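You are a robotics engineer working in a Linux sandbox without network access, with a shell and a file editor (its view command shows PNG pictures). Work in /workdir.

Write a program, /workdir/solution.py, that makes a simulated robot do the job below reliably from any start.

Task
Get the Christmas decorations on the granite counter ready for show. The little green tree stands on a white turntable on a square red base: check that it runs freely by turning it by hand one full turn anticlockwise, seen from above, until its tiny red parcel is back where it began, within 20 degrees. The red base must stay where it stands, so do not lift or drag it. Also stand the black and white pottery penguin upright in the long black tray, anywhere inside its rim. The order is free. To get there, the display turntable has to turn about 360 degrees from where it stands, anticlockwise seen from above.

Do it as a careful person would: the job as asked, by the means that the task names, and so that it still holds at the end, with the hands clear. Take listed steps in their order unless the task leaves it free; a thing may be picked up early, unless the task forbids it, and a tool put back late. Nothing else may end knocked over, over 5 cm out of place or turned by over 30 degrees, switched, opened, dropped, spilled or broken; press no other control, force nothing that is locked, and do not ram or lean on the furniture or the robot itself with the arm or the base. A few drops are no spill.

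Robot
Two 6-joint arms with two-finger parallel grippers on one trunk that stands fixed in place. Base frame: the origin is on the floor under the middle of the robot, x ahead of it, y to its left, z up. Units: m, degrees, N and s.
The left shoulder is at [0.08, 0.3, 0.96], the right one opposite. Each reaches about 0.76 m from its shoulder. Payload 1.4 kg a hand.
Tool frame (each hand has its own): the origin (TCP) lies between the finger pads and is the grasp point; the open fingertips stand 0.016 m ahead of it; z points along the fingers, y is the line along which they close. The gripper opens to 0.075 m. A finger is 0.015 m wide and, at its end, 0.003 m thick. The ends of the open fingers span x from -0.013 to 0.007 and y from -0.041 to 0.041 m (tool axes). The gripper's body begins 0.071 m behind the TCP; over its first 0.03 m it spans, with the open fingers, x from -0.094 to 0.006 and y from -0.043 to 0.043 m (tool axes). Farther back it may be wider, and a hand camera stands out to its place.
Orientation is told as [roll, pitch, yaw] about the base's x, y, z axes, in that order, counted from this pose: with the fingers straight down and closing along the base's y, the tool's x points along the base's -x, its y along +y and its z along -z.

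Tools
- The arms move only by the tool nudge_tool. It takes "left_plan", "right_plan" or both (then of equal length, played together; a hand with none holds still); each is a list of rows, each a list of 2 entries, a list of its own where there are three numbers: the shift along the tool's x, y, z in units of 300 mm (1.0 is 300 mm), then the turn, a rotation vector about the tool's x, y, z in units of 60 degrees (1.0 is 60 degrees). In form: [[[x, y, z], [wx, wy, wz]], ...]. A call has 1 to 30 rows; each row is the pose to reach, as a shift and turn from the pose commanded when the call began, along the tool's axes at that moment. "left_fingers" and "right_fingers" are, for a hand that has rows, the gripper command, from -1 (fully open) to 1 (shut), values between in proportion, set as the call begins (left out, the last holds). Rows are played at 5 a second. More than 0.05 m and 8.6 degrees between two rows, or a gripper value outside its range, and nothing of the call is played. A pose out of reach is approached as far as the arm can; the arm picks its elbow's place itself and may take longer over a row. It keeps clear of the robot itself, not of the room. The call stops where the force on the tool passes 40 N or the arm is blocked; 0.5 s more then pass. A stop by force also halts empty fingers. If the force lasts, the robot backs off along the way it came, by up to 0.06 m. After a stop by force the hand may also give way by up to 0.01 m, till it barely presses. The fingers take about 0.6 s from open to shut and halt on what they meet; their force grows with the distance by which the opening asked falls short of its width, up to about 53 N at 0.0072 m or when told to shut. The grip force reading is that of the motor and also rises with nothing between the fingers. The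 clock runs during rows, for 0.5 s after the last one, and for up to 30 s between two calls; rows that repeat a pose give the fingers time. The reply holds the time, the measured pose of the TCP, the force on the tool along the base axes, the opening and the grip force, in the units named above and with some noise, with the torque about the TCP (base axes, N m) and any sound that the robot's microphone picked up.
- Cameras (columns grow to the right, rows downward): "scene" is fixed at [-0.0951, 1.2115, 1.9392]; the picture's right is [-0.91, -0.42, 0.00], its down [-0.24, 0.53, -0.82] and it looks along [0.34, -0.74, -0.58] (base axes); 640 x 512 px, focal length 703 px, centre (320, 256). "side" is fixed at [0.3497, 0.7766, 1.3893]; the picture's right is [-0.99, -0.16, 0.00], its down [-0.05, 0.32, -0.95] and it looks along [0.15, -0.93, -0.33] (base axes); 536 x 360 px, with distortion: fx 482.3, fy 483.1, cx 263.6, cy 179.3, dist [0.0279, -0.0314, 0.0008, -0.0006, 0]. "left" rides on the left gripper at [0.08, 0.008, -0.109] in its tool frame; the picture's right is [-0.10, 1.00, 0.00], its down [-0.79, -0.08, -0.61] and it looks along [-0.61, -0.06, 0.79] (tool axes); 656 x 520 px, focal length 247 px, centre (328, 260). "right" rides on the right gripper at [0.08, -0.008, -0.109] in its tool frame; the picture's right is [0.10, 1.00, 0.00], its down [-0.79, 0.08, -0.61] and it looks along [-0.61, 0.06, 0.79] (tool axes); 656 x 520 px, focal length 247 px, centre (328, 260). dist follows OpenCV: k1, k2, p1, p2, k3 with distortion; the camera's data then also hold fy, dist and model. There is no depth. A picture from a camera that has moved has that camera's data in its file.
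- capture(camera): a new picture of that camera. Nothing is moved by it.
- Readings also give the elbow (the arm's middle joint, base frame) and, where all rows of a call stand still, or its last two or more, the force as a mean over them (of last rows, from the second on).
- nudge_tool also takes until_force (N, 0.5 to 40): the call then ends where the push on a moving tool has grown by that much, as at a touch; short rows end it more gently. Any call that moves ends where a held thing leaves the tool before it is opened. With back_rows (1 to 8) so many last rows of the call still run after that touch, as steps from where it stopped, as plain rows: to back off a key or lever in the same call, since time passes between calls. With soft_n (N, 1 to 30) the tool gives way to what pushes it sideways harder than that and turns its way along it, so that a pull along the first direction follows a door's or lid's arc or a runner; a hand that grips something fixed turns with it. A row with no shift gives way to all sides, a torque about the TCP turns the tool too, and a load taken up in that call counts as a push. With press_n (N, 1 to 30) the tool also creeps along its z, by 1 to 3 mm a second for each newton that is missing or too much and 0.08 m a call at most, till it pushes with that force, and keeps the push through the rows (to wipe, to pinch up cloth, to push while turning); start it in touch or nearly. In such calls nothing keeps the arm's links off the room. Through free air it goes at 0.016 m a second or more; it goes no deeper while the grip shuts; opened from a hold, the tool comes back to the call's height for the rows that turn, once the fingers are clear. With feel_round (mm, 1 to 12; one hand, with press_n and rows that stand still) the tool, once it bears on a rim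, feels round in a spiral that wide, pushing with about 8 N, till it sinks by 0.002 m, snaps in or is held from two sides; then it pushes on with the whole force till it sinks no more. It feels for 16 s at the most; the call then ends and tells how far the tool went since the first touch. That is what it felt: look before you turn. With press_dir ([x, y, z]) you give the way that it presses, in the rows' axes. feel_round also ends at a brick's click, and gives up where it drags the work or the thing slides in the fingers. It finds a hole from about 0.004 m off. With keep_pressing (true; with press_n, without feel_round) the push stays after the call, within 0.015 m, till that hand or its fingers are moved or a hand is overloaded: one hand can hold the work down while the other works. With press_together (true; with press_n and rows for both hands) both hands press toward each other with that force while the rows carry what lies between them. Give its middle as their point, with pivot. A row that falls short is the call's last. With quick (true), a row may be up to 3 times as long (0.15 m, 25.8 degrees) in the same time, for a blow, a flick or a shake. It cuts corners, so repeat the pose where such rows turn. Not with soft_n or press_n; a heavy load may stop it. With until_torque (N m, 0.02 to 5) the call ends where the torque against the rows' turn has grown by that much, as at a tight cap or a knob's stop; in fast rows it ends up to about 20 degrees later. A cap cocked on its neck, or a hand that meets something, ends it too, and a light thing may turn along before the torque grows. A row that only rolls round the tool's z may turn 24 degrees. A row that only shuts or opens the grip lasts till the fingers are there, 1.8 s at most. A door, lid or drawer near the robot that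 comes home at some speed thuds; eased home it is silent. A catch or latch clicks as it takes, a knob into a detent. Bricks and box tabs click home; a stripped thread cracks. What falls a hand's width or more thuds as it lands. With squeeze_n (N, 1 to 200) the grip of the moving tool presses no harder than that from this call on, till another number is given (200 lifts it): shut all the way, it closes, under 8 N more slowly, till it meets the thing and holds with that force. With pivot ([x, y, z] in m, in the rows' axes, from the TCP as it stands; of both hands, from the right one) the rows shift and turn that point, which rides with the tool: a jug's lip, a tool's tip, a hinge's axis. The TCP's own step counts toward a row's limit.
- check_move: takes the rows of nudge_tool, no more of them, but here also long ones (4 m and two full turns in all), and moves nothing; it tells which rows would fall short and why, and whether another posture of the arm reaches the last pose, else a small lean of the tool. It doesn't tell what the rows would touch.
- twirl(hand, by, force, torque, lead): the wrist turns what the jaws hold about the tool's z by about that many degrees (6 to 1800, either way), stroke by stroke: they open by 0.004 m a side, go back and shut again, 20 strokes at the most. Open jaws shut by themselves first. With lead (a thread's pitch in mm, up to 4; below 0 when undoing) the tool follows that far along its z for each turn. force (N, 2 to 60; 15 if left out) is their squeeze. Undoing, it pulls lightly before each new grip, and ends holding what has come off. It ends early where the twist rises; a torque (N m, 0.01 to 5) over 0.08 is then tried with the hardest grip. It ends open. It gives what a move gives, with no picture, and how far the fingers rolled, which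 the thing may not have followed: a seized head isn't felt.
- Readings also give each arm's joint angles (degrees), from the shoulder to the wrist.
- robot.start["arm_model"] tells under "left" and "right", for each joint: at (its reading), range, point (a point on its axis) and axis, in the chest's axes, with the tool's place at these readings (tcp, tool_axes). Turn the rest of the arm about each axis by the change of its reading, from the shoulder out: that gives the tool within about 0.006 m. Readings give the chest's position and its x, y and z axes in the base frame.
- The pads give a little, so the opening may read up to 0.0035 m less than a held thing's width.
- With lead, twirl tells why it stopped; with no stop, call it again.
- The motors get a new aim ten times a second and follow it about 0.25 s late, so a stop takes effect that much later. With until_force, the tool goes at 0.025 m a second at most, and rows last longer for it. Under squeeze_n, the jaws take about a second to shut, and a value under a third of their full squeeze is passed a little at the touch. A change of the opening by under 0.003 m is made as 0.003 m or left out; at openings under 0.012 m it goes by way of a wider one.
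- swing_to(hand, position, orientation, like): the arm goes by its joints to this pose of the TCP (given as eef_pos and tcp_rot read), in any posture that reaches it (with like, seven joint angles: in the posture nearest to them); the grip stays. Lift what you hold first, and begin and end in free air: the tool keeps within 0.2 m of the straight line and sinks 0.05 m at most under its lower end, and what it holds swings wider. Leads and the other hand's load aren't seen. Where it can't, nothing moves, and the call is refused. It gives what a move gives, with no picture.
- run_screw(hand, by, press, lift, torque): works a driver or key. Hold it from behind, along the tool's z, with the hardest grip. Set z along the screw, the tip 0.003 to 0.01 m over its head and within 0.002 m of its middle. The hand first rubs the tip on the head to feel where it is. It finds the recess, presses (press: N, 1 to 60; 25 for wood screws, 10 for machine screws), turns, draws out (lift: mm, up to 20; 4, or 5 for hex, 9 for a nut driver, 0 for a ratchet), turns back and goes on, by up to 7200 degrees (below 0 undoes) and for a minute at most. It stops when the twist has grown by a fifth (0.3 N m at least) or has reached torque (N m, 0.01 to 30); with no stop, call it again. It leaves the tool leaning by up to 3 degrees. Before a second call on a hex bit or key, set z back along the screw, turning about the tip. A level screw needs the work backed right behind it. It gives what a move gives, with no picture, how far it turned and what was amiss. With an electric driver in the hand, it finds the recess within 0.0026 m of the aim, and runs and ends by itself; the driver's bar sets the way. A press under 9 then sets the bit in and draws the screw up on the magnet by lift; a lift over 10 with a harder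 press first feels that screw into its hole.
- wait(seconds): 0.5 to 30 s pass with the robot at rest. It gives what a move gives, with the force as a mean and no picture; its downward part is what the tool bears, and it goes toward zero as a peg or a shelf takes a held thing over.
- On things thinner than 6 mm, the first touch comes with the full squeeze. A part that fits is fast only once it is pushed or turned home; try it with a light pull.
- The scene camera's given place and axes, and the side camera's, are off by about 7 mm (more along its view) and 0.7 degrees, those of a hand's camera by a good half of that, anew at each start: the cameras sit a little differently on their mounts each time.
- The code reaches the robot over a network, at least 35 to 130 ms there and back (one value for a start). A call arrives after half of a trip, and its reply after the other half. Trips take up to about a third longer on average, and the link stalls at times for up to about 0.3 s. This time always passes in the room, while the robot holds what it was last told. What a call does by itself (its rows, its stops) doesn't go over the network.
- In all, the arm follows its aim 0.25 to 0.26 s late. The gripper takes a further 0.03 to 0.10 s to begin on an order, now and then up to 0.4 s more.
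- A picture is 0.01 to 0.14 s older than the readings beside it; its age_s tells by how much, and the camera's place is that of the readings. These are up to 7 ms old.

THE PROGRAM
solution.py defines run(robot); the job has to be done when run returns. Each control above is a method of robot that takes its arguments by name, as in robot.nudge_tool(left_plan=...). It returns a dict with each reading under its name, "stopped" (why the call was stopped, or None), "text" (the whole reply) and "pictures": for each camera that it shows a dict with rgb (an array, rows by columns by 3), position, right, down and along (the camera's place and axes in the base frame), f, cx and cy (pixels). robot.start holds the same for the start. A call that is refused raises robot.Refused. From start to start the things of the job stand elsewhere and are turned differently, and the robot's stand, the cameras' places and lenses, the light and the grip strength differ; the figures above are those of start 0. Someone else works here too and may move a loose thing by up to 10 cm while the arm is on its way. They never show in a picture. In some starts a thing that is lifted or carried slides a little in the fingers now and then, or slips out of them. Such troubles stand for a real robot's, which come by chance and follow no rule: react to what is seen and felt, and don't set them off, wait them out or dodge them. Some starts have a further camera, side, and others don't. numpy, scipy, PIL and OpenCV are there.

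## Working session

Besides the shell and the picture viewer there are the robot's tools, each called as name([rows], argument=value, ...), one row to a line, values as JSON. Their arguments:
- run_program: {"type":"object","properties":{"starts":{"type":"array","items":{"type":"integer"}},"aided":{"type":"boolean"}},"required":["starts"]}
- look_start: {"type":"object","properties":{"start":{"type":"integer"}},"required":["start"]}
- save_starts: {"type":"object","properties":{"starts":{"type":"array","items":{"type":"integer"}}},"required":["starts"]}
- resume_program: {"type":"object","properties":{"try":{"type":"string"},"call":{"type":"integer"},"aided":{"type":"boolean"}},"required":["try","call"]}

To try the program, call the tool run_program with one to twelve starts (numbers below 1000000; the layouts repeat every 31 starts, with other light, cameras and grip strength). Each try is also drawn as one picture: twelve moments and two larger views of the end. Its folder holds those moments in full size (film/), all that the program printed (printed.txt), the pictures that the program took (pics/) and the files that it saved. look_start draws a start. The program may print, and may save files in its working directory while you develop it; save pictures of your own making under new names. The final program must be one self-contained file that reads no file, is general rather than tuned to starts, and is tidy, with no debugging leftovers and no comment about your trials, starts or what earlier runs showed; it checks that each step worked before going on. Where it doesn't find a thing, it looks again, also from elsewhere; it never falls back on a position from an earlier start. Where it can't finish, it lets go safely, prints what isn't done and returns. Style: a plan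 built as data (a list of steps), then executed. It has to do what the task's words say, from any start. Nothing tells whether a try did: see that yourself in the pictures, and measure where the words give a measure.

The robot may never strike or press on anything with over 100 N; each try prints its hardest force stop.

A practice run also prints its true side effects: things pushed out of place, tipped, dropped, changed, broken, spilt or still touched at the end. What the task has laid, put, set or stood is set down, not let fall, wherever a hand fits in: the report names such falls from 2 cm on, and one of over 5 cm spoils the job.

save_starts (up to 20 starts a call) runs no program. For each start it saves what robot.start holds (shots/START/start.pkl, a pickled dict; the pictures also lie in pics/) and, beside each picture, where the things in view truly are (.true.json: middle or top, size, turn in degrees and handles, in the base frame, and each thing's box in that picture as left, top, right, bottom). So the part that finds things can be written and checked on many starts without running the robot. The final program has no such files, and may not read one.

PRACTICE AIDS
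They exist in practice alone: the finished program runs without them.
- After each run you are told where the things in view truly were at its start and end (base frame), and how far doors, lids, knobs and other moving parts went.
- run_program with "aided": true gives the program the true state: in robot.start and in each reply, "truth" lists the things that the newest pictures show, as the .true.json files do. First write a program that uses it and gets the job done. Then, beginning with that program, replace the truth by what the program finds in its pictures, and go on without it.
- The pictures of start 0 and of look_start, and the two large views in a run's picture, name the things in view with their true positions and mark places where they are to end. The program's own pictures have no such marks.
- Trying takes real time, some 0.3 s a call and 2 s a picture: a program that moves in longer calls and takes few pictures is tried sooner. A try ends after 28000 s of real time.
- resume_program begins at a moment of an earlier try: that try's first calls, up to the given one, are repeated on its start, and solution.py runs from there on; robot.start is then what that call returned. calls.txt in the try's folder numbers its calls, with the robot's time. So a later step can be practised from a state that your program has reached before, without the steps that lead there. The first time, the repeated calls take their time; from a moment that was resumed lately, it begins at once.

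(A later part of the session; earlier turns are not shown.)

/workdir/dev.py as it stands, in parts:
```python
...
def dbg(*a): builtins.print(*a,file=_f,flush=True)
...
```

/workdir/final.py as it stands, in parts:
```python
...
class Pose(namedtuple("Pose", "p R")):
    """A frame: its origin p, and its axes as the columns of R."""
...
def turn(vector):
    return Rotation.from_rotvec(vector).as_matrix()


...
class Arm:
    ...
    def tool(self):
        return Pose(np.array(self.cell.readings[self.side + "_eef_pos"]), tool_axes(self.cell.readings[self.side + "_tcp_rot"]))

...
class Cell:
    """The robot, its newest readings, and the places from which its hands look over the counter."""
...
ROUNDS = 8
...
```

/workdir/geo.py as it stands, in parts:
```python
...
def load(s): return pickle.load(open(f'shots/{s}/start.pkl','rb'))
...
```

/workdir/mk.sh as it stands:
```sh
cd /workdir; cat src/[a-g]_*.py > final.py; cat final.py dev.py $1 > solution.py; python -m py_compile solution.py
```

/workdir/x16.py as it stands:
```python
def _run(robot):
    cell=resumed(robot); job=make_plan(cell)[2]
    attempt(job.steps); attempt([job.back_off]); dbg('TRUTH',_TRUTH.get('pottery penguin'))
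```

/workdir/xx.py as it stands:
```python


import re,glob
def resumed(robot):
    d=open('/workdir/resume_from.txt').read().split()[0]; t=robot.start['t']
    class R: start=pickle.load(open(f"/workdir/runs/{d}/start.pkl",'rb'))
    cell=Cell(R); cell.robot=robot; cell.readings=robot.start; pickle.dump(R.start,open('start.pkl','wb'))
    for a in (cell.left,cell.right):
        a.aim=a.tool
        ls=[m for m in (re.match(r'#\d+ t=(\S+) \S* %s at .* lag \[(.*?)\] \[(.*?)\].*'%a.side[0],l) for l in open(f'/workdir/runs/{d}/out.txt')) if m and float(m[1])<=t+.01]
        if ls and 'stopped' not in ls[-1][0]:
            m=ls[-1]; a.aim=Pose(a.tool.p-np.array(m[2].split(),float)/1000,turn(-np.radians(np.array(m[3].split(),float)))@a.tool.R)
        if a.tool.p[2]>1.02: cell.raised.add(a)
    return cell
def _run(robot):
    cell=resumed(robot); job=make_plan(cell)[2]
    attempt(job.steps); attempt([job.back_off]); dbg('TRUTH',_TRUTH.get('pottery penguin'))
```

View /workdir/runs/055_start9/film.png

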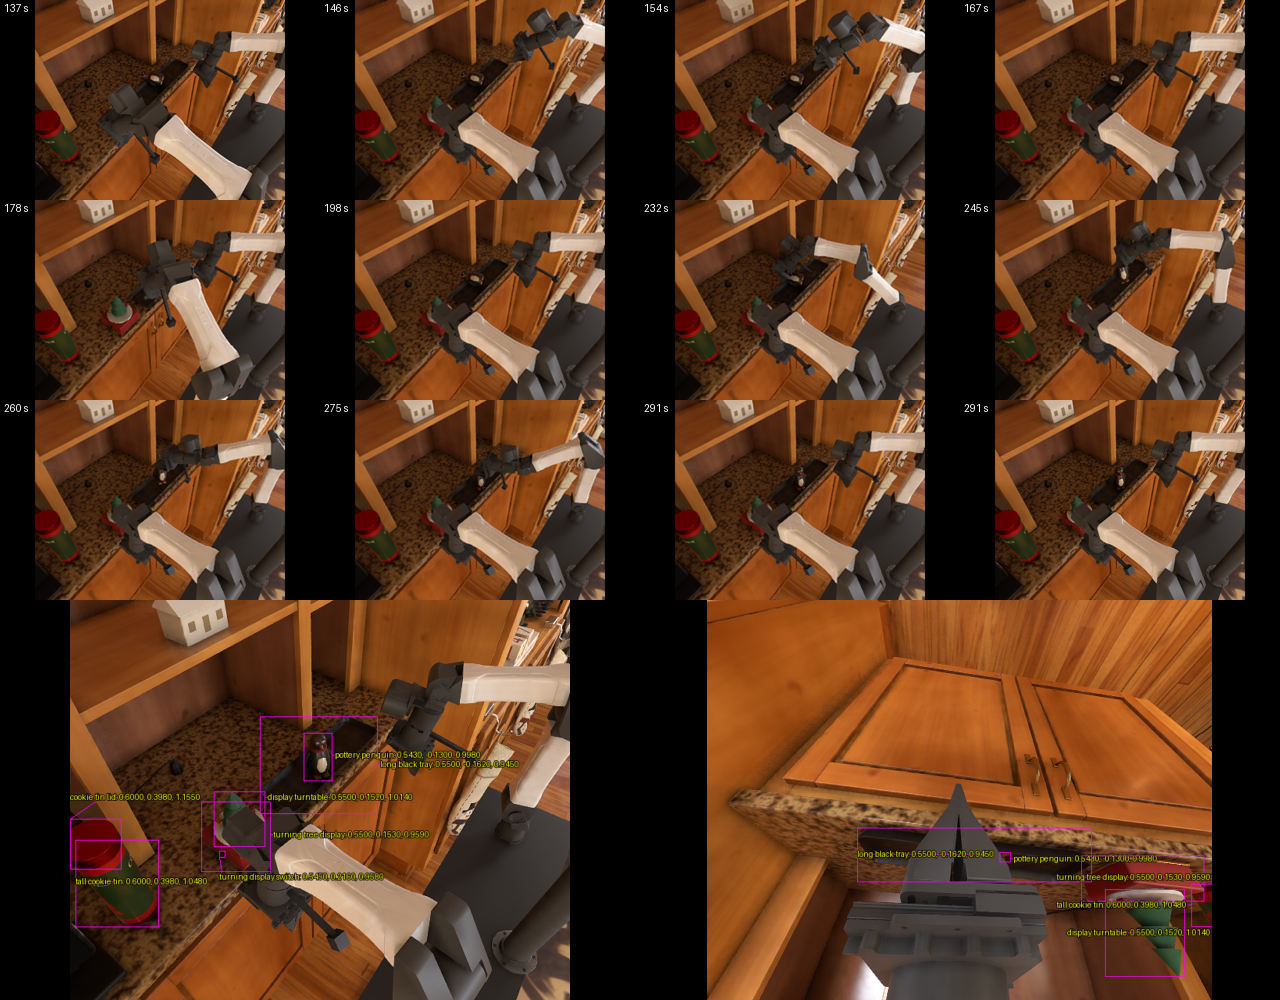

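```bash
cd /workdir && for d in 053_start3 053_start11 053_start12 053_start1 040_start234 048_start67 038_start228 042_start234; do echo $d $(tail -1 runs/$d/calls.txt) $(ls runs/$d | tr '\n' ' '); done; cat > x12.py <<'E'


import re,glob
def resumed(robot):
    t=robot.start['t']
    def same(d):
        s=pickle.load(open(f"/workdir/runs/{d}/start.pkl",'rb'))
        return np.allclose(s['arm_model']['left']['tcp'],robot.start.get('arm_model',s['arm_model'])['left']['tcp'])
    ds=[l.split() for l in open('/workdir/resume_from.txt') if l.strip()]
    d=min(ds,key=lambda w:abs(float(w[1])-t))[0] if len(ds)>1 else ds[0][0]
    dbg('RESUMED',d,t)
    class R: start=pickle.load(open(f"/workdir/runs/{d}/start.pkl",'rb'))
    cell=Cell(R); cell.robot=robot; cell.readings=robot.start; pickle.dump(R.start,open('start.pkl','wb'))
    for a in (cell.left,cell.right):
        a.aim=a.tool
        ls=[m for m in (re.match(r'#\d+ t=(\S+) \S* %s at .* lag \[(.*?)\] \[(.*?)\].*'%a.side[0],l) for l in open(f'/workdir/runs/{d}/out.txt')) if m and float(m[1])<=t+.01]
        if ls and 'stopped' not in ls[-1][0]:
            m=ls[-1]; a.aim=Pose(a.tool.p-np.array(m[2].split(),float)/1000,turn(-np.radians(np.array(m[3].split(),float)))@a.tool.R)
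        if a.tool.p[2]>1.02: cell.raised.add(a)
    return cell
E
for d in 053_start3 053_start11 053_start12 053_start1 053_start9 040_start234 048_start67 038_start228 042_start234; do echo $d $(tail -1 runs/$d/calls.txt | cut -d' ' -f2); done > resume_from.txt; cat resume_from.txt;  cat x12.py x16.py > xx.py && sh mk.sh xx.py
```

```text
053_start3 45 109.7 s nudge_tool calls.txt film film.png log.pkl out.txt pics printed.txt solution.py start.pkl
053_start11 45 102.8 s nudge_tool calls.txt film film.png log.pkl out.txt pics printed.txt solution.py start.pkl
053_start12 45 104.7 s nudge_tool calls.txt film film.png log.pkl out.txt pics printed.txt solution.py start.pkl
053_start1 47 118.3 s nudge_tool calls.txt film film.png log.pkl out.txt pics printed.txt solution.py start.pkl
040_start234 69 189.4 s nudge_tool calls.txt film film.png log.pkl out.txt pics printed.txt solution.py start.pkl
048_start67 67 209.9 s nudge_tool calls.txt film film.png log.pkl out.txt pics printed.txt solution.py start.pkl
038_start228 180 450.5 s nudge_tool calls.txt film film.png log.pkl out.txt pics printed.txt solution.py start.pkl
042_start234 20 60.1 s capture calls.txt film film.png log.pkl out.txt pics printed.txt solution.py start.pkl
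053_start3 109.7
053_start11 102.8
053_start12 104.7
053_start1 118.3
053_start9 140.9
040_start234 189.4
048_start67 209.9
038_start228 450.5
042_start234 60.1
```

resume_program(try="053_start3", call=45, aided=true)

```text
start 3: the program ran to its end; ended at 233 s after 33 calls; force stops 0; side effects: penguin figurine tipped; picture: runs/056_start3/film.png
truly, at the start (base frame, m): display turntable middle [0.55, 0.301, 1.014], turned to 0.0 degrees (shut 0.0, open 360.0); pottery penguin middle [0.669, 0.001, 0.994], turned -107.0 degrees; black tray top [0.55, -0.013, 0.938], turned -90.0 degrees; turning tree display middle [0.55, 0.302, 0.959], turned -90.0 degrees; turning display switch middle [0.545, 0.365, 0.958], slid to 0.0 (shut 0.0, open 0.01); long black tray middle [0.55, -0.013, 0.945], turned -90.0 degrees; left christmas stocking middle [0.212, -0.538, 0.558], its own corners [[0.249, -0.442, 0.457], [0.196, -0.58, 0.342], [0.167, -0.652, 0.735], [0.212, -0.538, 0.821]], 20% lying open; tall cookie tin middle [0.6, 0.547, 1.048], turned -90.0 degrees; near cupboard left door middle [0.493, 0.398, 0.509], turned to 0.0 degrees (shut 0.0, open 88.0)
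truly, at the end (base frame, m): display turntable middle [0.55, 0.301, 1.014], turned to 0.0 degrees (shut 0.0, open 360.0); pottery penguin middle [0.587, -0.001, 0.977], turned -85.0 degrees; black tray top [0.55, -0.013, 0.938], turned -90.0 degrees; turning tree display middle [0.55, 0.302, 0.959], turned -90.0 degrees; turning display switch middle [0.545, 0.365, 0.958], slid to 0.0 (shut 0.0, open 0.01); long black tray middle [0.55, -0.013, 0.945], turned -90.0 degrees; tall cookie tin middle [0.6, 0.547, 1.048], turned -90.0 degrees; cookie tin lid middle [0.6, 0.547, 1.155], turned -90.0 degrees
truly, parts that move: display turntable turns from 0 (shut) to 360 (open) degrees: 0 at the start, 0 to 0 on the way, 0 at the end; turning display switch slides from 0 (shut) to 10 (open) mm: 0 at the start, 0 to 0 on the way, 0 at the end; near cupboard left door turns from 0 (shut) to 88 (open) degrees: 0 at the start, 0 to 0 on the way, 0 at the end
Lift: the left arm fell short (stopped in row 11 (left hand): the held thing left the tool; the commanded pose is now the measured one).
```

resume_program(try="053_start11", call=45, aided=true)

```text
start 11: the program ran to its end; ended at 166 s after 20 calls; force stops 0; side effects: penguin figurine tipped; picture: runs/057_start11/film.png
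truly, at the start (base frame, m): display turntable middle [0.55, 0.069, 1.014], turned to 0.0 degrees (shut 0.0, open 360.0); pottery penguin middle [0.673, -0.154, 0.994], turned -163.0 degrees; black tray top [0.55, -0.245, 0.938], turned -90.0 degrees; long black tray middle [0.55, -0.245, 0.945], turned -90.0 degrees; turning display switch middle [0.545, 0.133, 0.958], slid to 0.0 (shut 0.0, open 0.01); tall cookie tin middle [0.6, 0.315, 1.048], turned -90.0 degrees; turning tree display middle [0.55, 0.07, 0.959], turned -90.0 degrees; left stocking holder middle [0.245, -0.69, 0.893], turned -90.0 degrees; cookie tin lid middle [0.6, 0.315, 1.155], turned -90.0 degrees; stocking loop middle [0.21, -0.691, 0.844], turned -91.0 degrees; near cupboard right door middle [0.493, -0.27, 0.509], turned to 0.0 degrees (shut 0.0, open 88.0); near cupboard left door middle [0.493, 0.248, 0.509], turned to 0.0 degrees (shut 0.0, open 88.0)
truly, at the end (base frame, m): display turntable middle [0.55, 0.069, 1.014], turned to 0.0 degrees (shut 0.0, open 360.0); pottery penguin middle [0.585, -0.131, 0.976], turned 85.0 degrees; black tray top [0.55, -0.245, 0.938], turned -90.0 degrees; long black tray middle [0.55, -0.245, 0.945], turned -90.0 degrees; turning display switch middle [0.545, 0.133, 0.958], slid to 0.0 (shut 0.0, open 0.01); tall cookie tin middle [0.6, 0.315, 1.048], turned -90.0 degrees; turning tree display middle [0.55, 0.07, 0.959], turned -90.0 degrees; cookie tin lid middle [0.6, 0.315, 1.155], turned -90.0 degrees
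truly, parts that move: display turntable turns from 0 (shut) to 360 (open) degrees: 0 at the start, 0 to 0 on the way, 0 at the end; turning display switch slides from 0 (shut) to 10 (open) mm: 0 at the start, 0 to 0 on the way, 0 at the end; near cupboard right door turns from 0 (shut) to 88 (open) degrees: 0 at the start, 0 to 0 on the way, 0 at the end; near cupboard left door turns from 0 (shut) to 88 (open) degrees: 0 at the start, 0 to 0 on the way, 0 at the end
Survey: the fallen penguin is no longer where it was.
```

resume_program(try="053_start12", call=45, aided=true)

```text
start 12: the program ran to its end; ended at 250 s after 47 calls; force stops 0; side effects: none; picture: runs/058_start12/film.png
truly, at the start (base frame, m): display turntable middle [0.55, 0.09, 1.014], turned to 0.0 degrees (shut 0.0, open 360.0); pottery penguin middle [0.685, -0.123, 0.994], turned -77.0 degrees; black tray top [0.55, -0.224, 0.938], turned -90.0 degrees; long black tray middle [0.55, -0.224, 0.945], turned -90.0 degrees; turning display switch middle [0.545, 0.154, 0.958], slid to 0.0 (shut 0.0, open 0.01); turning tree display middle [0.55, 0.091, 0.959], turned -90.0 degrees; tall cookie tin middle [0.6, 0.336, 1.048], turned -90.0 degrees; left stocking holder middle [0.245, -0.69, 0.893], turned -90.0 degrees; cookie tin lid middle [0.6, 0.336, 1.155], turned -90.0 degrees; stocking loop middle [0.21, -0.691, 0.844], turned -91.0 degrees; near cupboard right door middle [0.493, -0.27, 0.509], turned to 0.0 degrees (shut 0.0, open 88.0); near cupboard left door middle [0.493, 0.248, 0.509], turned to 0.0 degrees (shut 0.0, open 88.0)
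truly, at the end (base frame, m): display turntable middle [0.55, 0.09, 1.014], turned to 0.0 degrees (shut 0.0, open 360.0); pottery penguin middle [0.549, -0.114, 0.998], turned -112.0 degrees; black tray top [0.551, -0.224, 0.938], turned -90.0 degrees; long black tray middle [0.551, -0.224, 0.945], turned -90.0 degrees; turning display switch middle [0.545, 0.154, 0.958], slid to 0.0 (shut 0.0, open 0.01); tall cookie tin middle [0.6, 0.336, 1.048], turned -90.0 degrees; turning tree display middle [0.55, 0.091, 0.959], turned -90.0 degrees; cookie tin lid middle [0.6, 0.336, 1.155], turned -90.0 degrees
truly, parts that move: display turntable turns from 0 (shut) to 360 (open) degrees: 0 at the start, 0 to 0 on the way, 0 at the end; turning display switch slides from 0 (shut) to 10 (open) mm: 0 at the start, 0 to 0 on the way, 0 at the end; near cupboard right door turns from 0 (shut) to 88 (open) degrees: 0 at the start, 0 to 0 on the way, 0 at the end; near cupboard left door turns from 0 (shut) to 88 (open) degrees: 0 at the start, 0 to 0 on the way, 0 at the end
The penguin stands in the tray, 2 mm from its middle line.
```

resume_program(try="053_start1", call=47, aided=true)

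```text
start 1: the program ran to its end; ended at 273 s after 51 calls; force stops 0; side effects: none; picture: runs/059_start1/film.png
truly, at the start (base frame, m): display turntable middle [0.55, 0.269, 1.014], turned to 0.0 degrees (shut 0.0, open 360.0); pottery penguin middle [0.648, -0.027, 0.994], turned -120.0 degrees; black tray top [0.55, -0.045, 0.938], turned -90.0 degrees; left stocking holder middle [0.245, -0.49, 0.893], turned -90.0 degrees; turning tree display middle [0.55, 0.27, 0.959], turned -90.0 degrees; long black tray middle [0.55, -0.045, 0.945], turned -90.0 degrees; tall cookie tin middle [0.6, 0.515, 1.048], turned -90.0 degrees; left christmas stocking middle [0.212, -0.488, 0.558], its own corners [[0.249, -0.392, 0.457], [0.196, -0.53, 0.342], [0.167, -0.602, 0.735], [0.212, -0.488, 0.821]], 20% lying open; near cupboard left door middle [0.493, 0.448, 0.509], turned to 0.0 degrees (shut 0.0, open 88.0)
truly, at the end (base frame, m): display turntable middle [0.55, 0.269, 1.014], turned to 0.0 degrees (shut 0.0, open 360.0); pottery penguin middle [0.564, -0.021, 0.998], turned -128.0 degrees; black tray top [0.55, -0.045, 0.938], turned -90.0 degrees; turning tree display middle [0.55, 0.27, 0.959], turned -90.0 degrees; left stocking holder middle [0.245, -0.49, 0.893], turned -90.0 degrees; long black tray middle [0.55, -0.045, 0.945], turned -90.0 degrees; tall cookie tin middle [0.6, 0.515, 1.048], turned -90.0 degrees; cookie tin lid middle [0.6, 0.515, 1.155], turned -90.0 degrees
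truly, parts that move: display turntable turns from 0 (shut) to 360 (open) degrees: 0 at the start, 0 to 0 on the way, 0 at the end; near cupboard left door turns from 0 (shut) to 88 (open) degrees: 0 at the start, 0 to 0 on the way, 0 at the end
Set down: the penguin doesn't come to rest where it should.
Set down: the penguin doesn't come to rest where it should.
```

```bash
cd /workdir && cut -c1-250 runs/056_start3/out.txt | grep -v "bring\b.* [lr] at\|tree display" ; echo; cut -c1-250 runs/057_start11/out.txt | grep -v "bring\b.* [lr] at\|tree display"; echo; cut -c1-250 runs/059_start1/out.txt | grep -v "/bring \|/park \|tree display"
```

```text
RESUMED 053_start3 109.7
    find tray: [ 0.5547 -0.0145  0.9525] tilt 1 q 0.69 l 0.76 | true [0.55, -0.013, 0.945] -90.0 0
    find fallen penguin: NONE | true None None None
    find tray: [ 0.5588 -0.0095  0.9454] tilt 2 q 0.79 l 0.47 | true [0.55, -0.013, 0.945] -90.0 0
    find fallen penguin: NONE | true None None None
    find tray: [ 0.5583 -0.0125  0.9514] tilt 1 q 0.69 l 0.74 | true [0.55, -0.013, 0.945] -90.0 0
    find fallen penguin: NONE | true None None None
    find tray: [ 0.5465 -0.0118  0.9158] tilt 2 q 0.74 l 0.46 | true [0.55, -0.013, 0.945] -90.0 0
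    find fallen penguin: [ 0.5283 -0.0278  0.9513] tilt 86 q 0.49 l 0.29 | true None None None
    find tray: [ 0.5494 -0.0059  0.919 ] tilt 2 q 0.82 l 0.53 | true [0.55, -0.013, 0.945] -90.0 0
    find fallen penguin: [ 0.5248 -0.0105  0.9513] tilt 82 q 0.74 l 0.29 | true None None None
    find tray: [ 0.5646 -0.0185  0.9033] tilt 2 q 0.51 l 0.17 | true [0.55, -0.013, 0.945] -90.0 0
    find fallen penguin: [ 0.5301 -0.0227  0.9457] tilt 83 q 0.76 l 0.55 | true None None None
    GRASP left az -12 dip 47 short 0.012 gaps [ 11. 150.  11. 131. 236.  57.] sides (0.0375, 0.0375) penguin [ 0.5301 -0.0227  0.9457] yaw 204 place [ 0.5649 -0.0066  0.9073] post None
    find tray: [ 0.5523 -0.0055  0.9236] tilt 2 q 0.82 l 0.66 | true [0.55, -0.013, 0.945] -90.0 0
    track c [0.5844 0.008  0.9643] moved [ 7. -1. -5.] axis 17 tilt 82 q 0.74 head in tool [-14.4  46.9 258. ] | true [0.584, 0.005, 0.977] 81
    GRASP left az 0 dip 43 short 0.012 gaps [  9. 162.  59.   9. 119. 227. 114.  57.] sides (0.0375, 0.0375) penguin [ 0.5277 -0.0097  0.9561] yaw 204 place [0.5525 0.0063 0.9279] post [ 0.124 -0.087 -0.038]
#18 t=186.6 approach l at [0.5329 0.018  1.0538] dip 42 az -0 lag [-2.4 -1.8  4.7] [-0.3 -0.4 -0.6] F [-5.3, 4.2, -3.5] w 0.0749 g 0.0 el 51.2 
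    track c [0.588  0.0104 0.9674] moved [3. 3. 4.] axis 18 tilt 81 q 0.62 head in tool [ -5.4   3.3 123.2] | true [0.584, 0.005, 0.977] 81
#20 t=191.2 approach l at [0.5652 0.0197 1.0313] dip 43 az -1 lag [-3.  -0.4  5.4] [-0.2 -0.1  0.2] F [-5.2, 3.7, -2.6] w 0.0749 g 0.0 el 45.9 
    track c [0.5887 0.0096 0.9681] moved [ 1. -1.  1.] axis 18 tilt 81 q 0.56 head in tool [-1.2  2.9 84. ] | true [0.584, 0.005, 0.977] 81
#22 t=196.6 approach l at [0.5883 0.0182 1.0132] dip 42 az -1 lag [-2.3 -1.4  7. ] [-0.3 -0.4  0. ] F [0.0, -0.2, 0.2] w 0.0749 g 0.1 el 40.8 
    track c [0.5886 0.0094 0.9695] moved [-0. -0.  1.] axis 18 tilt 81 q 0.52 head in tool [ 0.   4.8 53.8] | true [0.584, 0.005, 0.977] 81
#24 t=202.4 reach_head l at [0.6129 0.0226 0.9818] dip 44 az -0 lag [-2.7  0.6  5.1] [-0.3 -0.   0.1] F [-10.2, 6.0, -3.1] w 0.0749 g 0.0 el 31.4 
    track c [0.5878 0.0064 0.9721] moved [-0. -4.  3.] axis 16 tilt 81 q 0.46 head in tool [-4.8 -7.1 12. ] | true [0.584, 0.005, 0.977] 81
#26 t=210.7 reach_head l at [0.6141 0.0178 0.987 ] dip 43 az -1 lag [-2.9 -0.4  5.1] [0.  0.1 0.1] F [-3.5, 1.3, -1.1] w 0.0749 g 0.1 el 30.0 
    track c [0.588  0.0086 0.9719] moved [-0.  3. -1.] axis 18 tilt 82 q 0.44 head in tool [-2.8  2.6 15.1] | true [0.584, 0.005, 0.977] 81
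#28 t=217.2 grip l at [0.6159 0.0173 0.981 ] dip 43 az -1 lag [-1.1 -0.9 -0.9] [-0.1  0.1  0. ] F [3.7, -2.5, 2.0] w 0.0441 g 9.3 el 31.2 
    follow penguin: NONE | true [0.583, 0.004, 0.977] -83.0 81
#30 t=220.7 lift l at [0.6052 0.0101 1.0254] dip 37 az -6 lag [ 61.1   7.2 -81.4] [-13.    9.1  23.3] F [-0.4, 1.5, -0.1] w 0.0378 g 0.1 el 43.3 stopped in row 11 (left hand): the held thing left the tool; the commanded pose is now the measured one
>>> Lift: the left arm fell short (stopped in row 11 (left hand): the held thing left the tool; the commanded pose is now the measured one).
#31 t=222.9 withdraw/let_go l at [0.6051 0.01   1.0255] dip 37 az -7 lag [-0.1 -0.1  0.1] [-0.1 -0.  -0.1] F [-1.0, 1.2, -1.3] w 0.0749 g 0.0 el 43.2 
#32 t=227.8 withdraw/let_go l at [0.5486 0.0298 1.0794] dip 37 az -7 lag [ 2.1  0.7 -7.6] [ 0.5  0.9 -0.6] F [6.0, -2.8, 2.8] w 0.0749 g 0.1 el 56.0 
#33 t=232.9 withdraw/park_all/park l at [0.3128 0.2668 1.0028] dip 79 az -0 lag [ 2.8 -3.2  2.8] [-0.  -1.1 -0.4] F [0.4, -0.6, 1.5] w 0.0749 g 0.0 el 102.5 
TRUTH {'name': 'pottery penguin', 'centre': [0.587, -0.001, 0.977], 'size': [0.082, 0.067, 0.121], 'yaw': -85.0, 'tilt': 81, 'foot_top_z': [0.915, 1.038]}

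RESUMED 053_start11 102.8
    find tray: [ 0.5562 -0.247   0.9335] tilt 2 q 0.87 l 0.65 | true [0.55, -0.245, 0.945] -90.0 0
    find fallen penguin: NONE | true None None None
    find tray: NONE | true [0.55, -0.245, 0.945] -90.0 0
    find tray: [ 0.5555 -0.2492  0.9324] tilt 2 q 0.83 l 0.76 | true [0.55, -0.245, 0.945] -90.0 0
    find fallen penguin: NONE | true None None None
    find tray: [ 0.586  -0.2539  0.9613] tilt 3 q 0.75 l 0.20 | true [0.55, -0.245, 0.945] -90.0 0
    find fallen penguin: [ 0.6123 -0.136   0.9398] tilt 86 q 0.41 l 0.20 | true None None None
    find tray: [ 0.5528 -0.2191  0.9734] tilt 6 q 0.72 l 0.29 | true [0.55, -0.245, 0.945] -90.0 0
    find fallen penguin: NONE | true None None None
    find tray: NONE | true [0.55, -0.245, 0.945] -90.0 0
    GRASP right az 36 dip 39 short 0.012 gaps [-27.   8.  11.  11.  72. 114. -40.  72.] sides (0.0375, 0.029) penguin [ 0.6123 -0.136   0.9398] yaw 73 place [ 0.5809 -0.1439  0.9598] post [ 0.004 -0.016  0.017]
    find tray: [ 0.5545 -0.2499  0.9317] tilt 2 q 0.82 l 0.38 | true [0.55, -0.245, 0.945] -90.0 0
    track NONE
>>> Survey: the fallen penguin is no longer where it was.
#20 t=166.2 withdraw/park_all/park r at [ 0.3129 -0.2092  1.0037] dip 79 az 1 lag [2.9 0.8 3.7] [ 0.1 -1.2  0.1] F [0.5, 2.0, 1.3] w 0.0 g 36.5 el 99.5 
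TRUTH {'name': 'pottery penguin', 'centre': [0.585, -0.131, 0.976], 'size': [0.082, 0.067, 0.121], 'yaw': 85.0, 'tilt': 85, 'foot_top_z': [0.92, 1.033]}

RESUMED 053_start1 118.3
    find tray: [ 0.544  -0.0276  0.9631] tilt 6 q 0.77 l 0.73 | true [0.55, -0.045, 0.945] -90.0 0
    find fallen penguin: [0.5984 0.0874 0.9577] tilt 89 q 0.45 l 0.55 | true None None None
    find tray: [0.5635 0.0034 0.9267] tilt 5 q 0.78 l 0.37 | true [0.55, -0.045, 0.945] -90.0 0
    find fallen penguin: [0.544  0.0418 0.9805] tilt 91 q 0.70 l 0.57 | true None None None
    find tray: [ 0.5512 -0.0305  0.9619] tilt 6 q 0.78 l 0.56 | true [0.55, -0.045, 0.945] -90.0 0
    find fallen penguin: [ 0.4839 -0.1321  1.0012] tilt 87 q 0.41 l 0.31 | true None None None
    find tray: [ 0.5388 -0.0407  0.9338] tilt 2 q 0.71 l 0.61 | true [0.55, -0.045, 0.945] -90.0 0
    find fallen penguin: [0.5513 0.0174 0.963 ] tilt 85 q 0.84 l 0.98 | true None None None
    find tray: [ 0.5537 -0.0412  0.9288] tilt 2 q 0.77 l 0.81 | true [0.55, -0.045, 0.945] -90.0 0
    find fallen penguin: [0.5387 0.0289 0.9709] tilt 88 q 0.78 l 0.95 | true None None None
    find tray: [ 0.5477 -0.0307  0.9394] tilt 4 q 0.46 l 0.17 | true [0.55, -0.045, 0.945] -90.0 0
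    find fallen penguin: NONE | true None None None
    GRASP right az 42 dip 72 short 0.012 gaps [ 10. 222. 102.  33. 117. 175.  65.  63.] sides (0.0375, 0.0375) penguin [0.5513 0.0174 0.963 ] yaw 242 place [ 0.5383 -0.025   0.9382] post [ 0.087 -0.046 -0.028]
    find tray: [ 0.5625 -0.0065  0.9359] tilt 5 q 0.72 l 0.70 | true [0.55, -0.045, 0.945] -90.0 0
    track c [ 0.52   -0.0092  0.9812] moved [-25.  -7.   8.] axis -121 tilt 92 q 0.76 head in tool [ 52.5   1.2 208.1] | true [0.51, -0.032, 0.975] 87
    GRASP right az 30 dip 65 short 0 gaps [ 19. 201. 144.  23. 133. 155. 125.  64.] sides (0.0375, 0.0375) penguin [0.5507 0.0424 0.9828] yaw 239 place [0.5628 0.0004 0.9405] post [ 0.142 -0.093 -0.048]
#20 t=193.7 approach r at [ 0.4662 -0.063   1.0844] dip 62 az 31 lag [11.6  9.3  8.5] [ 2.1 -3.3 -0.2] F [-0.3, 0.2, -1.1] w 0.0744 g 0.0 el 27.7 
    track c [ 0.5133 -0.0225  0.9798] moved [ -8. -13.   0.] axis -123 tilt 89 q 0.55 head in tool [ 27.4   7.4 103.3] | true [0.51, -0.032, 0.975] 87
#22 t=200.0 approach r at [ 0.4644 -0.074   1.0436] dip 65 az 30 lag [ 0.4  1.8 -3.1] [-0.2  0.3 -0.2] F [5.6, 3.9, 3.0] w 0.0744 g 0.1 el 49.9 
    track c [ 0.5121 -0.0288  0.983 ] moved [-2. -6.  4.] axis -124 tilt 88 q 0.57 head in tool [ 2.1 -2.2 65.3] | true [0.51, -0.032, 0.975] 87
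#24 t=204.2 approach r at [ 0.4736 -0.0741  1.0204] dip 65 az 30 lag [-0.9  0.6  6.9] [ 0.4 -0.6 -0. ] F [0.1, 1.0, 1.4] w 0.0744 g 0.0 el 55.3 
    track c [ 0.5115 -0.0305  0.9828] moved [-1. -2.  0.] axis -124 tilt 88 q 0.55 head in tool [-1.2  0.2 40.3] | true [0.51, -0.032, 0.975] 87
#26 t=209.6 reach_head r at [ 0.4861 -0.0655  0.9827] dip 65 az 30 lag [-1.2  1.6  8.9] [ 0.5 -0.9  0.1] F [-0.5, 0.5, 1.9] w 0.0744 g 0.0 el 60.5 
    track c [ 0.5112 -0.0308  0.9819] moved [ 0. -1. -1.] axis -123 tilt 89 q 0.53 head in tool [-1.6 -2.3  1. ] | true [0.51, -0.032, 0.975] 87
#28 t=214.6 grip r at [ 0.4877 -0.0666  0.98  ] dip 65 az 30 lag [0.4 0.5 6.2] [ 0.3 -0.9 -0. ] F [-0.9, -0.6, 1.5] w 0.0528 g 10.1 el 60.6 
    follow penguin: NONE | true [0.513, -0.033, 0.974] -29.0 88
#30 t=221.6 lift r at [ 0.5496 -0.0205  1.095 ] dip 34 az 18 lag [ -5.7  -3.6 -23. ] [-2.3  4.1  0.5] F [-1.6, -1.9, -4.9] w 0.0528 g 10.1 el 55.6 
#31 t=226.9 lift r at [ 0.5487 -0.0211  1.0868] dip 18 az 18 lag [ -1.4  -0.8 -31. ] [-2.7  5.   0.2] F [4.1, 3.0, -0.7] w 0.0528 g 10.0 el 88.4 
#32 t=232.1 lift r at [ 0.5475 -0.0236  1.0911] dip -3 az 18 lag [ -0.   -0.6 -18.1] [-2.1  3.3  0.3] F [-0.4, 0.3, -0.7] w 0.051 g 10.4 el 110.4 
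#33 t=237.2 lift r at [ 0.5499 -0.0194  1.0816] dip 16 az 18 lag [ -6.1  -1.3 -18.6] [-2.   2.7  0.5] F [-4.2, -3.6, -4.5] w 0.0508 g 10.2 el 90.7 
    follow penguin: [ 0.5602 -0.0218  0.9772] tilt 7 q 0.34 l 0.40 yaw -130 head in tool [-1.9 -6.7 21.6] | true [0.568, -0.028, 1.028] -142.0 17
#35 t=239.6 carry/bring_foot r at [ 0.541  -0.0187  1.0834] dip 17 az 18 lag [ -0.5   0.8 -25.6] [-2.2  3.6  0.6] F [3.6, 2.1, -1.9] w 0.0508 g 10.3 el 91.4 
    follow penguin: [ 0.5483 -0.0343  0.9804] tilt 13 q 0.80 l 0.45 yaw -141 head in tool [-1.7 -5.5 21.4] | true [0.56, -0.03, 1.029] -142.0 17
#37 t=243.5 set_down r at [ 0.5459 -0.0057  1.058 ] dip 15 az 18 lag [-2.8 -2.4 -4. ] [-1.1  1.2  0.2] F [0.9, -0.8, 0.8] w 0.0508 g 9.9 el 95.5 
#38 t=245.3 set_down/lower r at [ 0.5474 -0.0051  1.0575] dip 14 az 18 lag [-1.3 -1.8  0.5] [-0.7  0.7  0. ] F [0.4, 0.2, 1.7] w 0.0508 g 9.5 el 95.8 
#39 t=247.2 set_down/lower r at [ 0.5483 -0.0044  1.0574] dip 14 az 18 lag [-0.4 -1.1  5.4] [-0.3  0.1  0. ] F [3.8, 2.5, 3.3] w 0.0508 g 9.6 el 96.4 
#40 t=249.0 set_down/lower r at [ 0.5485 -0.0046  1.0576] dip 14 az 18 lag [ 0.2 -0.2  0.2] [ 0.  -0.1 -0.1] F [0.0, -0.3, 0.3] w 0.0508 g 10.0 el 96.5 
    follow penguin: [ 0.5535 -0.0212  0.9557] tilt 14 q 0.73 l 0.37 yaw -142 head in tool [-1.  -5.3 20.6] | true [0.567, -0.016, 1.005] -144.0 18
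>>> Set down: the penguin doesn't come to rest where it should.
#42 t=251.8 withdraw/carry/bring_foot r at [ 0.5525 -0.0014  1.0836] dip 16 az 18 lag [ -5.2  -2.  -18.5] [-1.9  2.7  0. ] F [-5.1, -3.9, -3.6] w 0.0508 g 9.0 el 86.6 
    follow penguin: [ 0.5623 -0.0156  0.9805] tilt 12 q 0.81 l 0.58 yaw -140 head in tool [-2.  -4.8 23.1] | true [0.571, -0.01, 1.03] -142.0 16
#44 t=256.2 withdraw/set_down r at [ 0.5447 -0.0069  1.0595] dip 15 az 18 lag [ -0.7   0.3 -18.8] [-1.9  2.8  0.2] F [7.3, 4.0, -0.2] w 0.0507 g 9.6 el 95.7 
#45 t=258.1 withdraw/set_down/lower r at [ 0.5446 -0.0066  1.059 ] dip 15 az 18 lag [ -0.8   0.6 -14.3] [-1.5  2.3  0.2] F [4.1, 2.4, -0.1] w 0.0507 g 9.0 el 96.4 
#46 t=259.9 withdraw/set_down/lower r at [ 0.5453 -0.0067  1.0586] dip 14 az 18 lag [-0.1  0.5 -9.7] [-1.1  1.7  0.2] F [4.0, 2.2, 0.3] w 0.0507 g 8.9 el 97.2 
#47 t=261.7 withdraw/set_down/lower r at [ 0.5453 -0.0065  1.0579] dip 14 az 18 lag [ 0.   0.2 -0.7] [ 0.1 -0.1 -0. ] F [-1.2, -1.0, -1.2] w 0.0507 g 8.9 el 97.3 
    follow penguin: [ 0.5542 -0.0208  0.9557] tilt 14 q 0.76 l 0.34 yaw -141 head in tool [-1.9 -5.  25.2] | true [0.566, -0.017, 1.005] -142.0 15
>>> Set down: the penguin doesn't come to rest where it should.
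#49 t=264.0 withdraw/let_go r at [ 0.5451 -0.0075  1.057 ] dip 14 az 18 lag [-0.2 -0.8 -1.6] [-0.1  0.2 -0.1] F [-2.0, -1.4, -1.0] w 0.0747 g 0.0 el 97.3 
#50 t=267.9 withdraw/let_go r at [ 0.4871 -0.0263  1.1144] dip 14 az 18 lag [3.5 1.9 1.4] [-0.1 -0.7  0.4] F [4.1, 2.4, 1.1] w 0.0747 g 0.1 el 101.1 
TRUTH {'name': 'pottery penguin', 'centre': [0.564, -0.021, 0.998], 'size': [0.082, 0.067, 0.121], 'yaw': -128.0, 'tilt': 0, 'foot_top_z': [0.938, 1.059]}
```

```bash
cd /workdir && cat > x17.py <<'E'
_plan=make_plan; _main=_run; _Cell=Cell; ROUNDS=4
def make_plan(cell): return _plan(cell)[1:]
def _run(robot):
    global Cell
    cell=resumed(robot); Cell=lambda r: cell
    class _C: pass
    try: _main(robot)
    finally: dbg('TRUTH',_TRUTH.get('pottery penguin'))
def _step():
    return '/'.join(f.name for f in traceback.extract_stack() if f.name in dir(Turntable)+dir(Penguin)+dir(_Cell) and not f.name.startswith('_'))
E
cat x12.py x17.py > xx.py && sh mk.sh xx.py; sed -i 's/^048_start67 .*/048_start67 '$(sed -n '/^50 /p' runs/048_start67/calls.txt | cut -d' ' -f2)'/; s/^038_start228 .*/038_start228 '$(sed -n '/^67 /p' runs/038_start228/calls.txt | cut -d' ' -f2)'/; s/^040_start234 .*/040_start234 '$(sed -n '/^20 /p' runs/040_start234/calls.txt | cut -d' ' -f2)'/' resume_from.txt; cat resume_from.txt; grep -a "^#\(48\|49\|50\|51\) " runs/048_start67/out.txt | cut -c1-200; grep -a "^#\(65\|66\|67\|68\) " runs/038_start228/out.txt | cut -c1-200; grep -a "^#\(18\|19\|20\|21\) " runs/040_start234/out.txt | cut -c1-200; cat runs/042_start234/calls.txt | tail -3; tail -12 runs/042_start234/out.txt | cut -c1-220
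```

```text
053_start3 109.7
053_start11 102.8
053_start12 104.7
053_start1 118.3
053_start9 140.9
040_start234 60.5
048_start67 160.8
038_start228 166.9
042_start234 60.1
#48 t=155.1 carry/bring_foot l at [0.5523 0.051  1.0955] dip 13 az -37 lag [ 2.2 -2.  -5.8] [-0.   0.9 -0.1] F [-1.4, -0.4, -1.1] w 0.036 g 0.0 el 95.6 stopped in row 20 (left hand): the held thing le
#49 t=157.1 withdraw/let_go l at [0.552  0.0503 1.0954] dip 13 az -37 lag [-0.3 -0.7 -0.1] [0. 0. 0.] F [0.1, -0.6, -0.3] w 0.075 g 0.0 el 95.6 
#50 t=160.8 withdraw/let_go l at [0.5016 0.0847 1.1506] dip 14 az -37 lag [ 2.6 -3.2 -0.2] [-0.2 -0.1  0.2] F [2.7, -3.1, 1.0] w 0.075 g 0.0 el 97.4 
#51 t=165.6 withdraw/park_all/park l at [0.3111 0.2699 1.0042] dip 79 az 1 lag [ 1.1 -0.1  4.2] [ 0.1 -0.8  0. ] F [-1.0, -1.2, 1.0] w 0.075 g 0.0 el 102.3 
#65 t=161.3 carry/bring_foot r at [ 0.5643 -0.1547  1.0925] dip 19 az -0 lag [ 2.4 -1.1 -2. ] [-0.4  0.6  0.1] F [-0.4, -1.4, -0.3] w 0.0358 g 0.0 el 94.4 stopped in row 16 (right hand): the held thin
#66 t=163.3 withdraw/let_go r at [ 0.5643 -0.1549  1.0926] dip 19 az -0 lag [ 0.  -0.2  0.1] [0. 0. 0.] F [-0.2, 0.1, 0.1] w 0.0748 g 0.1 el 94.4 
#67 t=166.9 withdraw/let_go r at [ 0.5025 -0.1549  1.1488] dip 19 az -1 lag [3.2 1.7 0.7] [-0.1 -0.3  0.2] F [2.9, 0.6, 2.1] w 0.0748 g 0.1 el 93.6 
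#68 t=171.5 withdraw/park_all/park r at [ 0.3102 -0.2093  1.0029] dip 79 az 1 lag [0.2 0.7 2.9] [ 0.2 -0.8  0.2] F [1.0, 0.4, 1.4] w 0.0748 g 0.0 el 99.9 
#18 t=54.9 carry/bring_foot r at [ 0.5556 -0.133   1.0836] dip 20 az 6 lag [ 2.6 -1.4 -3.6] [-0.5  0.8  0.2] F [0.4, -0.7, 0.0] w 0.0318 g 0.1 el 95.9 stopped in row 14 (right hand): the held thing le
#19 t=56.9 withdraw/let_go r at [ 0.5556 -0.1329  1.0838] dip 20 az 6 lag [0.  0.1 0.2] [ 0.  -0.1  0. ] F [-1.3, -0.9, -0.2] w 0.0747 g 0.0 el 95.8 
#20 t=60.5 withdraw/let_go r at [ 0.494  -0.1395  1.1409] dip 20 az 6 lag [3.  1.4 1.8] [-0.1 -0.4  0.1] F [4.1, 0.4, 1.8] w 0.0747 g 0.1 el 95.6 
#21 t=65.0 withdraw/park_all/park r at [ 0.3109 -0.2099  1.0039] dip 79 az -0 lag [0.9 0.1 3.9] [-0.1 -0.8  0.5] F [-0.4, 0.2, 1.6] w 0.0747 g 0.0 el 99.5 
18 56.5 s nudge_tool
19 60.1 s wait
20 60.1 s capture
#1 t=52.7  r at [ 0.6535 -0.1218  1.0592] dip 24 az 6 lag [ -4.4  -1.4 -27.8] [-1.4  3.9  0.2] F [-2.9, -0.9, -4.2] w 0.045 g 12.8 el 63.5 
#2 t=56.5  r at [ 0.5587 -0.1304  1.0884] dip 20 az 6 lag [ 1.1 -1.1 -0.5] [-0.2  0.6  0.2] F [0.4, -0.1, -1.1] w 0.0423 g 0.1 el 94.9 stopped in row 14 (right hand): the held thing left the tool; the commanded pose is n
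>>> the right arm fell short (stopped in row 14 (right hand): the held thing left the tool; the commanded pose is now the measured one)
>>> 0.0423 {'name': 'pottery penguin', 'centre': [0.55, -0.133, 0.998], 'size': [0.082, 0.067, 0.121], 'yaw': -105.0, 'tilt': 0, 'foot_top_z': [0.938, 1.059]}
```

resume_program(try="042_start234", call=20, aided=true)

```text
start 234: the program ran to its end; ended at 130 s after 29 calls; force stops 0; side effects: none; picture: runs/060_start234/film.png
truly, at the start (base frame, m): display turntable middle [0.55, 0.177, 1.014], turned to 0.0 degrees (shut 0.0, open 360.0); pottery penguin middle [0.648, -0.118, 0.994], turned -120.0 degrees; black tray top [0.55, -0.137, 0.938], turned -90.0 degrees; turning display switch middle [0.545, 0.241, 0.958], slid to 0.0 (shut 0.0, open 0.01); turning tree display middle [0.55, 0.178, 0.959], turned -90.0 degrees; long black tray middle [0.55, -0.137, 0.945], turned -90.0 degrees; large pine cone middle [0.395, -0.585, 1.011], turned -90.0 degrees; tall cookie tin middle [0.6, 0.423, 1.048], turned -90.0 degrees; left christmas stocking middle [0.212, -0.538, 0.558], its own corners [[0.249, -0.442, 0.457], [0.196, -0.58, 0.342], [0.167, -0.652, 0.735], [0.212, -0.538, 0.821]], 20% lying open; cookie tin lid middle [0.6, 0.423, 1.155], turned -90.0 degrees; near cupboard left door middle [0.493, 0.398, 0.509], turned to 0.0 degrees (shut 0.0, open 88.0)
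truly, at the end (base frame, m): display turntable middle [0.55, 0.177, 1.014], turned to 0.0 degrees (shut 0.0, open 360.0); pottery penguin middle [0.548, -0.135, 0.998], turned -105.0 degrees; black tray top [0.55, -0.137, 0.938], turned -90.0 degrees; turning display switch middle [0.545, 0.241, 0.958], slid to 0.0 (shut 0.0, open 0.01); long black tray middle [0.55, -0.137, 0.945], turned -90.0 degrees; turning tree display middle [0.55, 0.178, 0.959], turned -90.0 degrees; tall cookie tin middle [0.6, 0.423, 1.048], turned -90.0 degrees; large pine cone middle [0.395, -0.585, 1.011], turned -90.0 degrees; cookie tin lid middle [0.6, 0.423, 1.155], turned -90.0 degrees; near cupboard left door middle [0.493, 0.398, 0.509], turned to 0.0 degrees (shut 0.0, open 88.0)
truly, parts that move: display turntable turns from 0 (shut) to 360 (open) degrees: 0 at the start, 0 to 0 on the way, 0 at the end; turning display switch slides from 0 (shut) to 10 (open) mm: 0 at the start, 0 to 0 on the way, 0 at the end; near cupboard left door turns from 0 (shut) to 88 (open) degrees: 0 at the start, 0 to 0 on the way, 0 at the end
The penguin stands in the tray, 1 mm from its middle line.
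```

resume_program(try="040_start234", call=20, aided=true)

```text
start 234: the program ran to its end; ended at 461 s after 135 calls; force stops 0; side effects: penguin figurine tipped; picture: runs/061_start234/film.png
truly, at the start (base frame, m): display turntable middle [0.55, 0.177, 1.014], turned to 0.0 degrees (shut 0.0, open 360.0); pottery penguin middle [0.648, -0.118, 0.994], turned -120.0 degrees; black tray top [0.55, -0.137, 0.938], turned -90.0 degrees; turning display switch middle [0.545, 0.241, 0.958], slid to 0.0 (shut 0.0, open 0.01); turning tree display middle [0.55, 0.178, 0.959], turned -90.0 degrees; long black tray middle [0.55, -0.137, 0.945], turned -90.0 degrees; large pine cone middle [0.395, -0.585, 1.011], turned -90.0 degrees; tall cookie tin middle [0.6, 0.423, 1.048], turned -90.0 degrees; left christmas stocking middle [0.212, -0.538, 0.558], its own corners [[0.249, -0.442, 0.457], [0.196, -0.58, 0.342], [0.167, -0.652, 0.735], [0.212, -0.538, 0.821]], 20% lying open; cookie tin lid middle [0.6, 0.423, 1.155], turned -90.0 degrees; near cupboard left door middle [0.493, 0.398, 0.509], turned to 0.0 degrees (shut 0.0, open 88.0)
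truly, at the end (base frame, m): display turntable middle [0.55, 0.177, 1.014], turned to 0.0 degrees (shut 0.0, open 360.0); pottery penguin middle [0.585, -0.109, 0.977], turned -88.0 degrees; black tray top [0.55, -0.137, 0.938], turned -90.0 degrees; turning display switch middle [0.545, 0.241, 0.958], slid to 0.0 (shut 0.0, open 0.01); long black tray middle [0.55, -0.137, 0.945], turned -90.0 degrees; turning tree display middle [0.55, 0.178, 0.959], turned -90.0 degrees; tall cookie tin middle [0.6, 0.423, 1.048], turned -90.0 degrees; cookie tin lid middle [0.6, 0.423, 1.155], turned -90.0 degrees; large pine cone middle [0.395, -0.585, 1.011], turned -90.0 degrees
truly, parts that move: display turntable turns from 0 (shut) to 360 (open) degrees: 0 at the start, 0 to 0 on the way, 0 at the end; turning display switch slides from 0 (shut) to 10 (open) mm: 0 at the start, 0 to 0 on the way, 0 at the end; near cupboard left door turns from 0 (shut) to 88 (open) degrees: 0 at the start, 0 to 0 on the way, 0 at the end
Survey: can't find the penguin and the tray.
Survey: the penguin is out of reach.
Survey: can't find the penguin and the tray.
Survey: the fallen penguin is no longer where it was.
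Survey: can't find the penguin and the tray.
Survey: the penguin is out of reach.
Survey: can't find the penguin and the tray.
Survey: the fallen penguin is no longer where it was.
Not done: stand the penguin in the tray.
```

resume_program(try="048_start67", call=50, aided=true)

```text
start 67: the program ran to its end; ended at 891 s after 238 calls; force stops 0; side effects: none; picture: runs/062_start67/film.png
truly, at the start (base frame, m): display turntable middle [0.55, 0.257, 1.014], turned to 0.0 degrees (shut 0.0, open 360.0); pottery penguin middle [0.683, -0.006, 0.994], turned -171.0 degrees; black tray top [0.55, -0.057, 0.938], turned -90.0 degrees; left stocking holder middle [0.245, -0.49, 0.893], turned -90.0 degrees; turning display switch middle [0.545, 0.321, 0.958], slid to 0.0 (shut 0.0, open 0.01); turning tree display middle [0.55, 0.258, 0.959], turned -90.0 degrees; stocking loop middle [0.21, -0.491, 0.844], turned -91.0 degrees; long black tray middle [0.55, -0.057, 0.945], turned -90.0 degrees; tall cookie tin middle [0.6, 0.503, 1.048], turned -90.0 degrees; left christmas stocking middle [0.212, -0.488, 0.558], its own corners [[0.249, -0.392, 0.457], [0.196, -0.53, 0.342], [0.167, -0.602, 0.735], [0.212, -0.488, 0.821]], 20% lying open; near cupboard left door middle [0.493, 0.448, 0.509], turned to 0.0 degrees (shut 0.0, open 88.0)
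truly, at the end (base frame, m): display turntable middle [0.55, 0.257, 1.014], turned to 0.0 degrees (shut 0.0, open 360.0); pottery penguin middle [0.565, -0.03, 0.998], turned 87.0 degrees; black tray top [0.551, -0.056, 0.938], turned -90.0 degrees; turning tree display middle [0.55, 0.258, 0.959], turned -90.0 degrees; turning display switch middle [0.545, 0.321, 0.958], slid to 0.0 (shut 0.0, open 0.01); long black tray middle [0.551, -0.056, 0.945], turned -90.0 degrees; left stocking holder middle [0.245, -0.49, 0.893], turned -90.0 degrees; stocking loop middle [0.21, -0.491, 0.844], turned -91.0 degrees; tall cookie tin middle [0.6, 0.503, 1.048], turned -90.0 degrees; cookie tin lid middle [0.6, 0.503, 1.155], turned -90.0 degrees
truly, parts that move: display turntable turns from 0 (shut) to 360 (open) degrees: 0 at the start, 0 to 0 on the way, 0 at the end; turning display switch slides from 0 (shut) to 10 (open) mm: 0 at the start, 0 to 0 on the way, 0 at the end; near cupboard left door turns from 0 (shut) to 88 (open) degrees: 0 at the start, 0 to 0 on the way, 0 at the end
Survey: can't find the penguin and the tray.
Approach: the right arm can't reach where it has to go.
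Survey: can't find the penguin and the tray.
Reach head: something holds the hand back.
Survey: can't find the penguin and the tray.
Check tray: can't find the penguin and the tray.
Survey: can't find the penguin and the tray.
The penguin stands in the tray, 9 mm from its middle line.
```

resume_program(try="038_start228", call=67, aided=true)

```text
start 228: the program ran to its end; ended at 488 s after 127 calls; force stops 0; side effects: penguin figurine tipped; penguin figurine was dropped, not set down; pottery penguin was let fall 5 cm into its place; picture: runs/063_start228/film.png
truly, at the start (base frame, m): display turntable middle [0.55, 0.069, 1.014], turned to 0.0 degrees (shut 0.0, open 360.0); pottery penguin middle [0.673, -0.154, 0.994], turned -163.0 degrees; black tray top [0.55, -0.245, 0.938], turned -90.0 degrees; long black tray middle [0.55, -0.245, 0.945], turned -90.0 degrees; turning display switch middle [0.545, 0.133, 0.958], slid to 0.0 (shut 0.0, open 0.01); tall cookie tin middle [0.6, 0.315, 1.048], turned -90.0 degrees; turning tree display middle [0.55, 0.07, 0.959], turned -90.0 degrees; cookie tin lid middle [0.6, 0.315, 1.155], turned -90.0 degrees; near cupboard right door middle [0.493, -0.27, 0.509], turned to 0.0 degrees (shut 0.0, open 88.0); near cupboard left door middle [0.493, 0.248, 0.509], turned to 0.0 degrees (shut 0.0, open 88.0)
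truly, at the end (base frame, m): display turntable middle [0.551, 0.069, 1.014], turned to 360.6 degrees (shut 0.0, open 360.0); pottery penguin middle [0.567, -0.27, 0.967], turned -169.0 degrees; black tray top [0.552, -0.245, 0.938], turned -90.0 degrees; long black tray middle [0.552, -0.245, 0.945], turned -90.0 degrees; turning display switch middle [0.545, 0.133, 0.958], slid to 0.0 (shut 0.0, open 0.01); tall cookie tin middle [0.6, 0.315, 1.048], turned -90.0 degrees; turning tree display middle [0.55, 0.07, 0.959], turned -90.0 degrees; cookie tin lid middle [0.6, 0.315, 1.155], turned -90.0 degrees
truly, parts that move: display turntable turns from 0 (shut) to 360 (open) degrees: 0 at the start, 0 to 360.6 on the way, 360.6 at the end; turning display switch slides from 0 (shut) to 10 (open) mm: 0 at the start, 0 to 0 on the way, 0 at the end; near cupboard right door turns from 0 (shut) to 88 (open) degrees: 0 at the start, 0 to 0 on the way, 0 at the end; near cupboard left door turns from 0 (shut) to 88 (open) degrees: 0 at the start, 0 to 0 on the way, 0 at the end
Survey: can't find the penguin and the tray.
Survey: can't find the penguin lying by the tray either.
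Survey: can't find the penguin and the tray.
Survey: can't find the penguin lying by the tray either.
Survey: can't find the penguin and the tray.
Survey: can't find the penguin lying by the tray either.
Survey: can't find the penguin and the tray.
Survey: can't find the penguin lying by the tray either.
Not done: stand the penguin in the tray.
```

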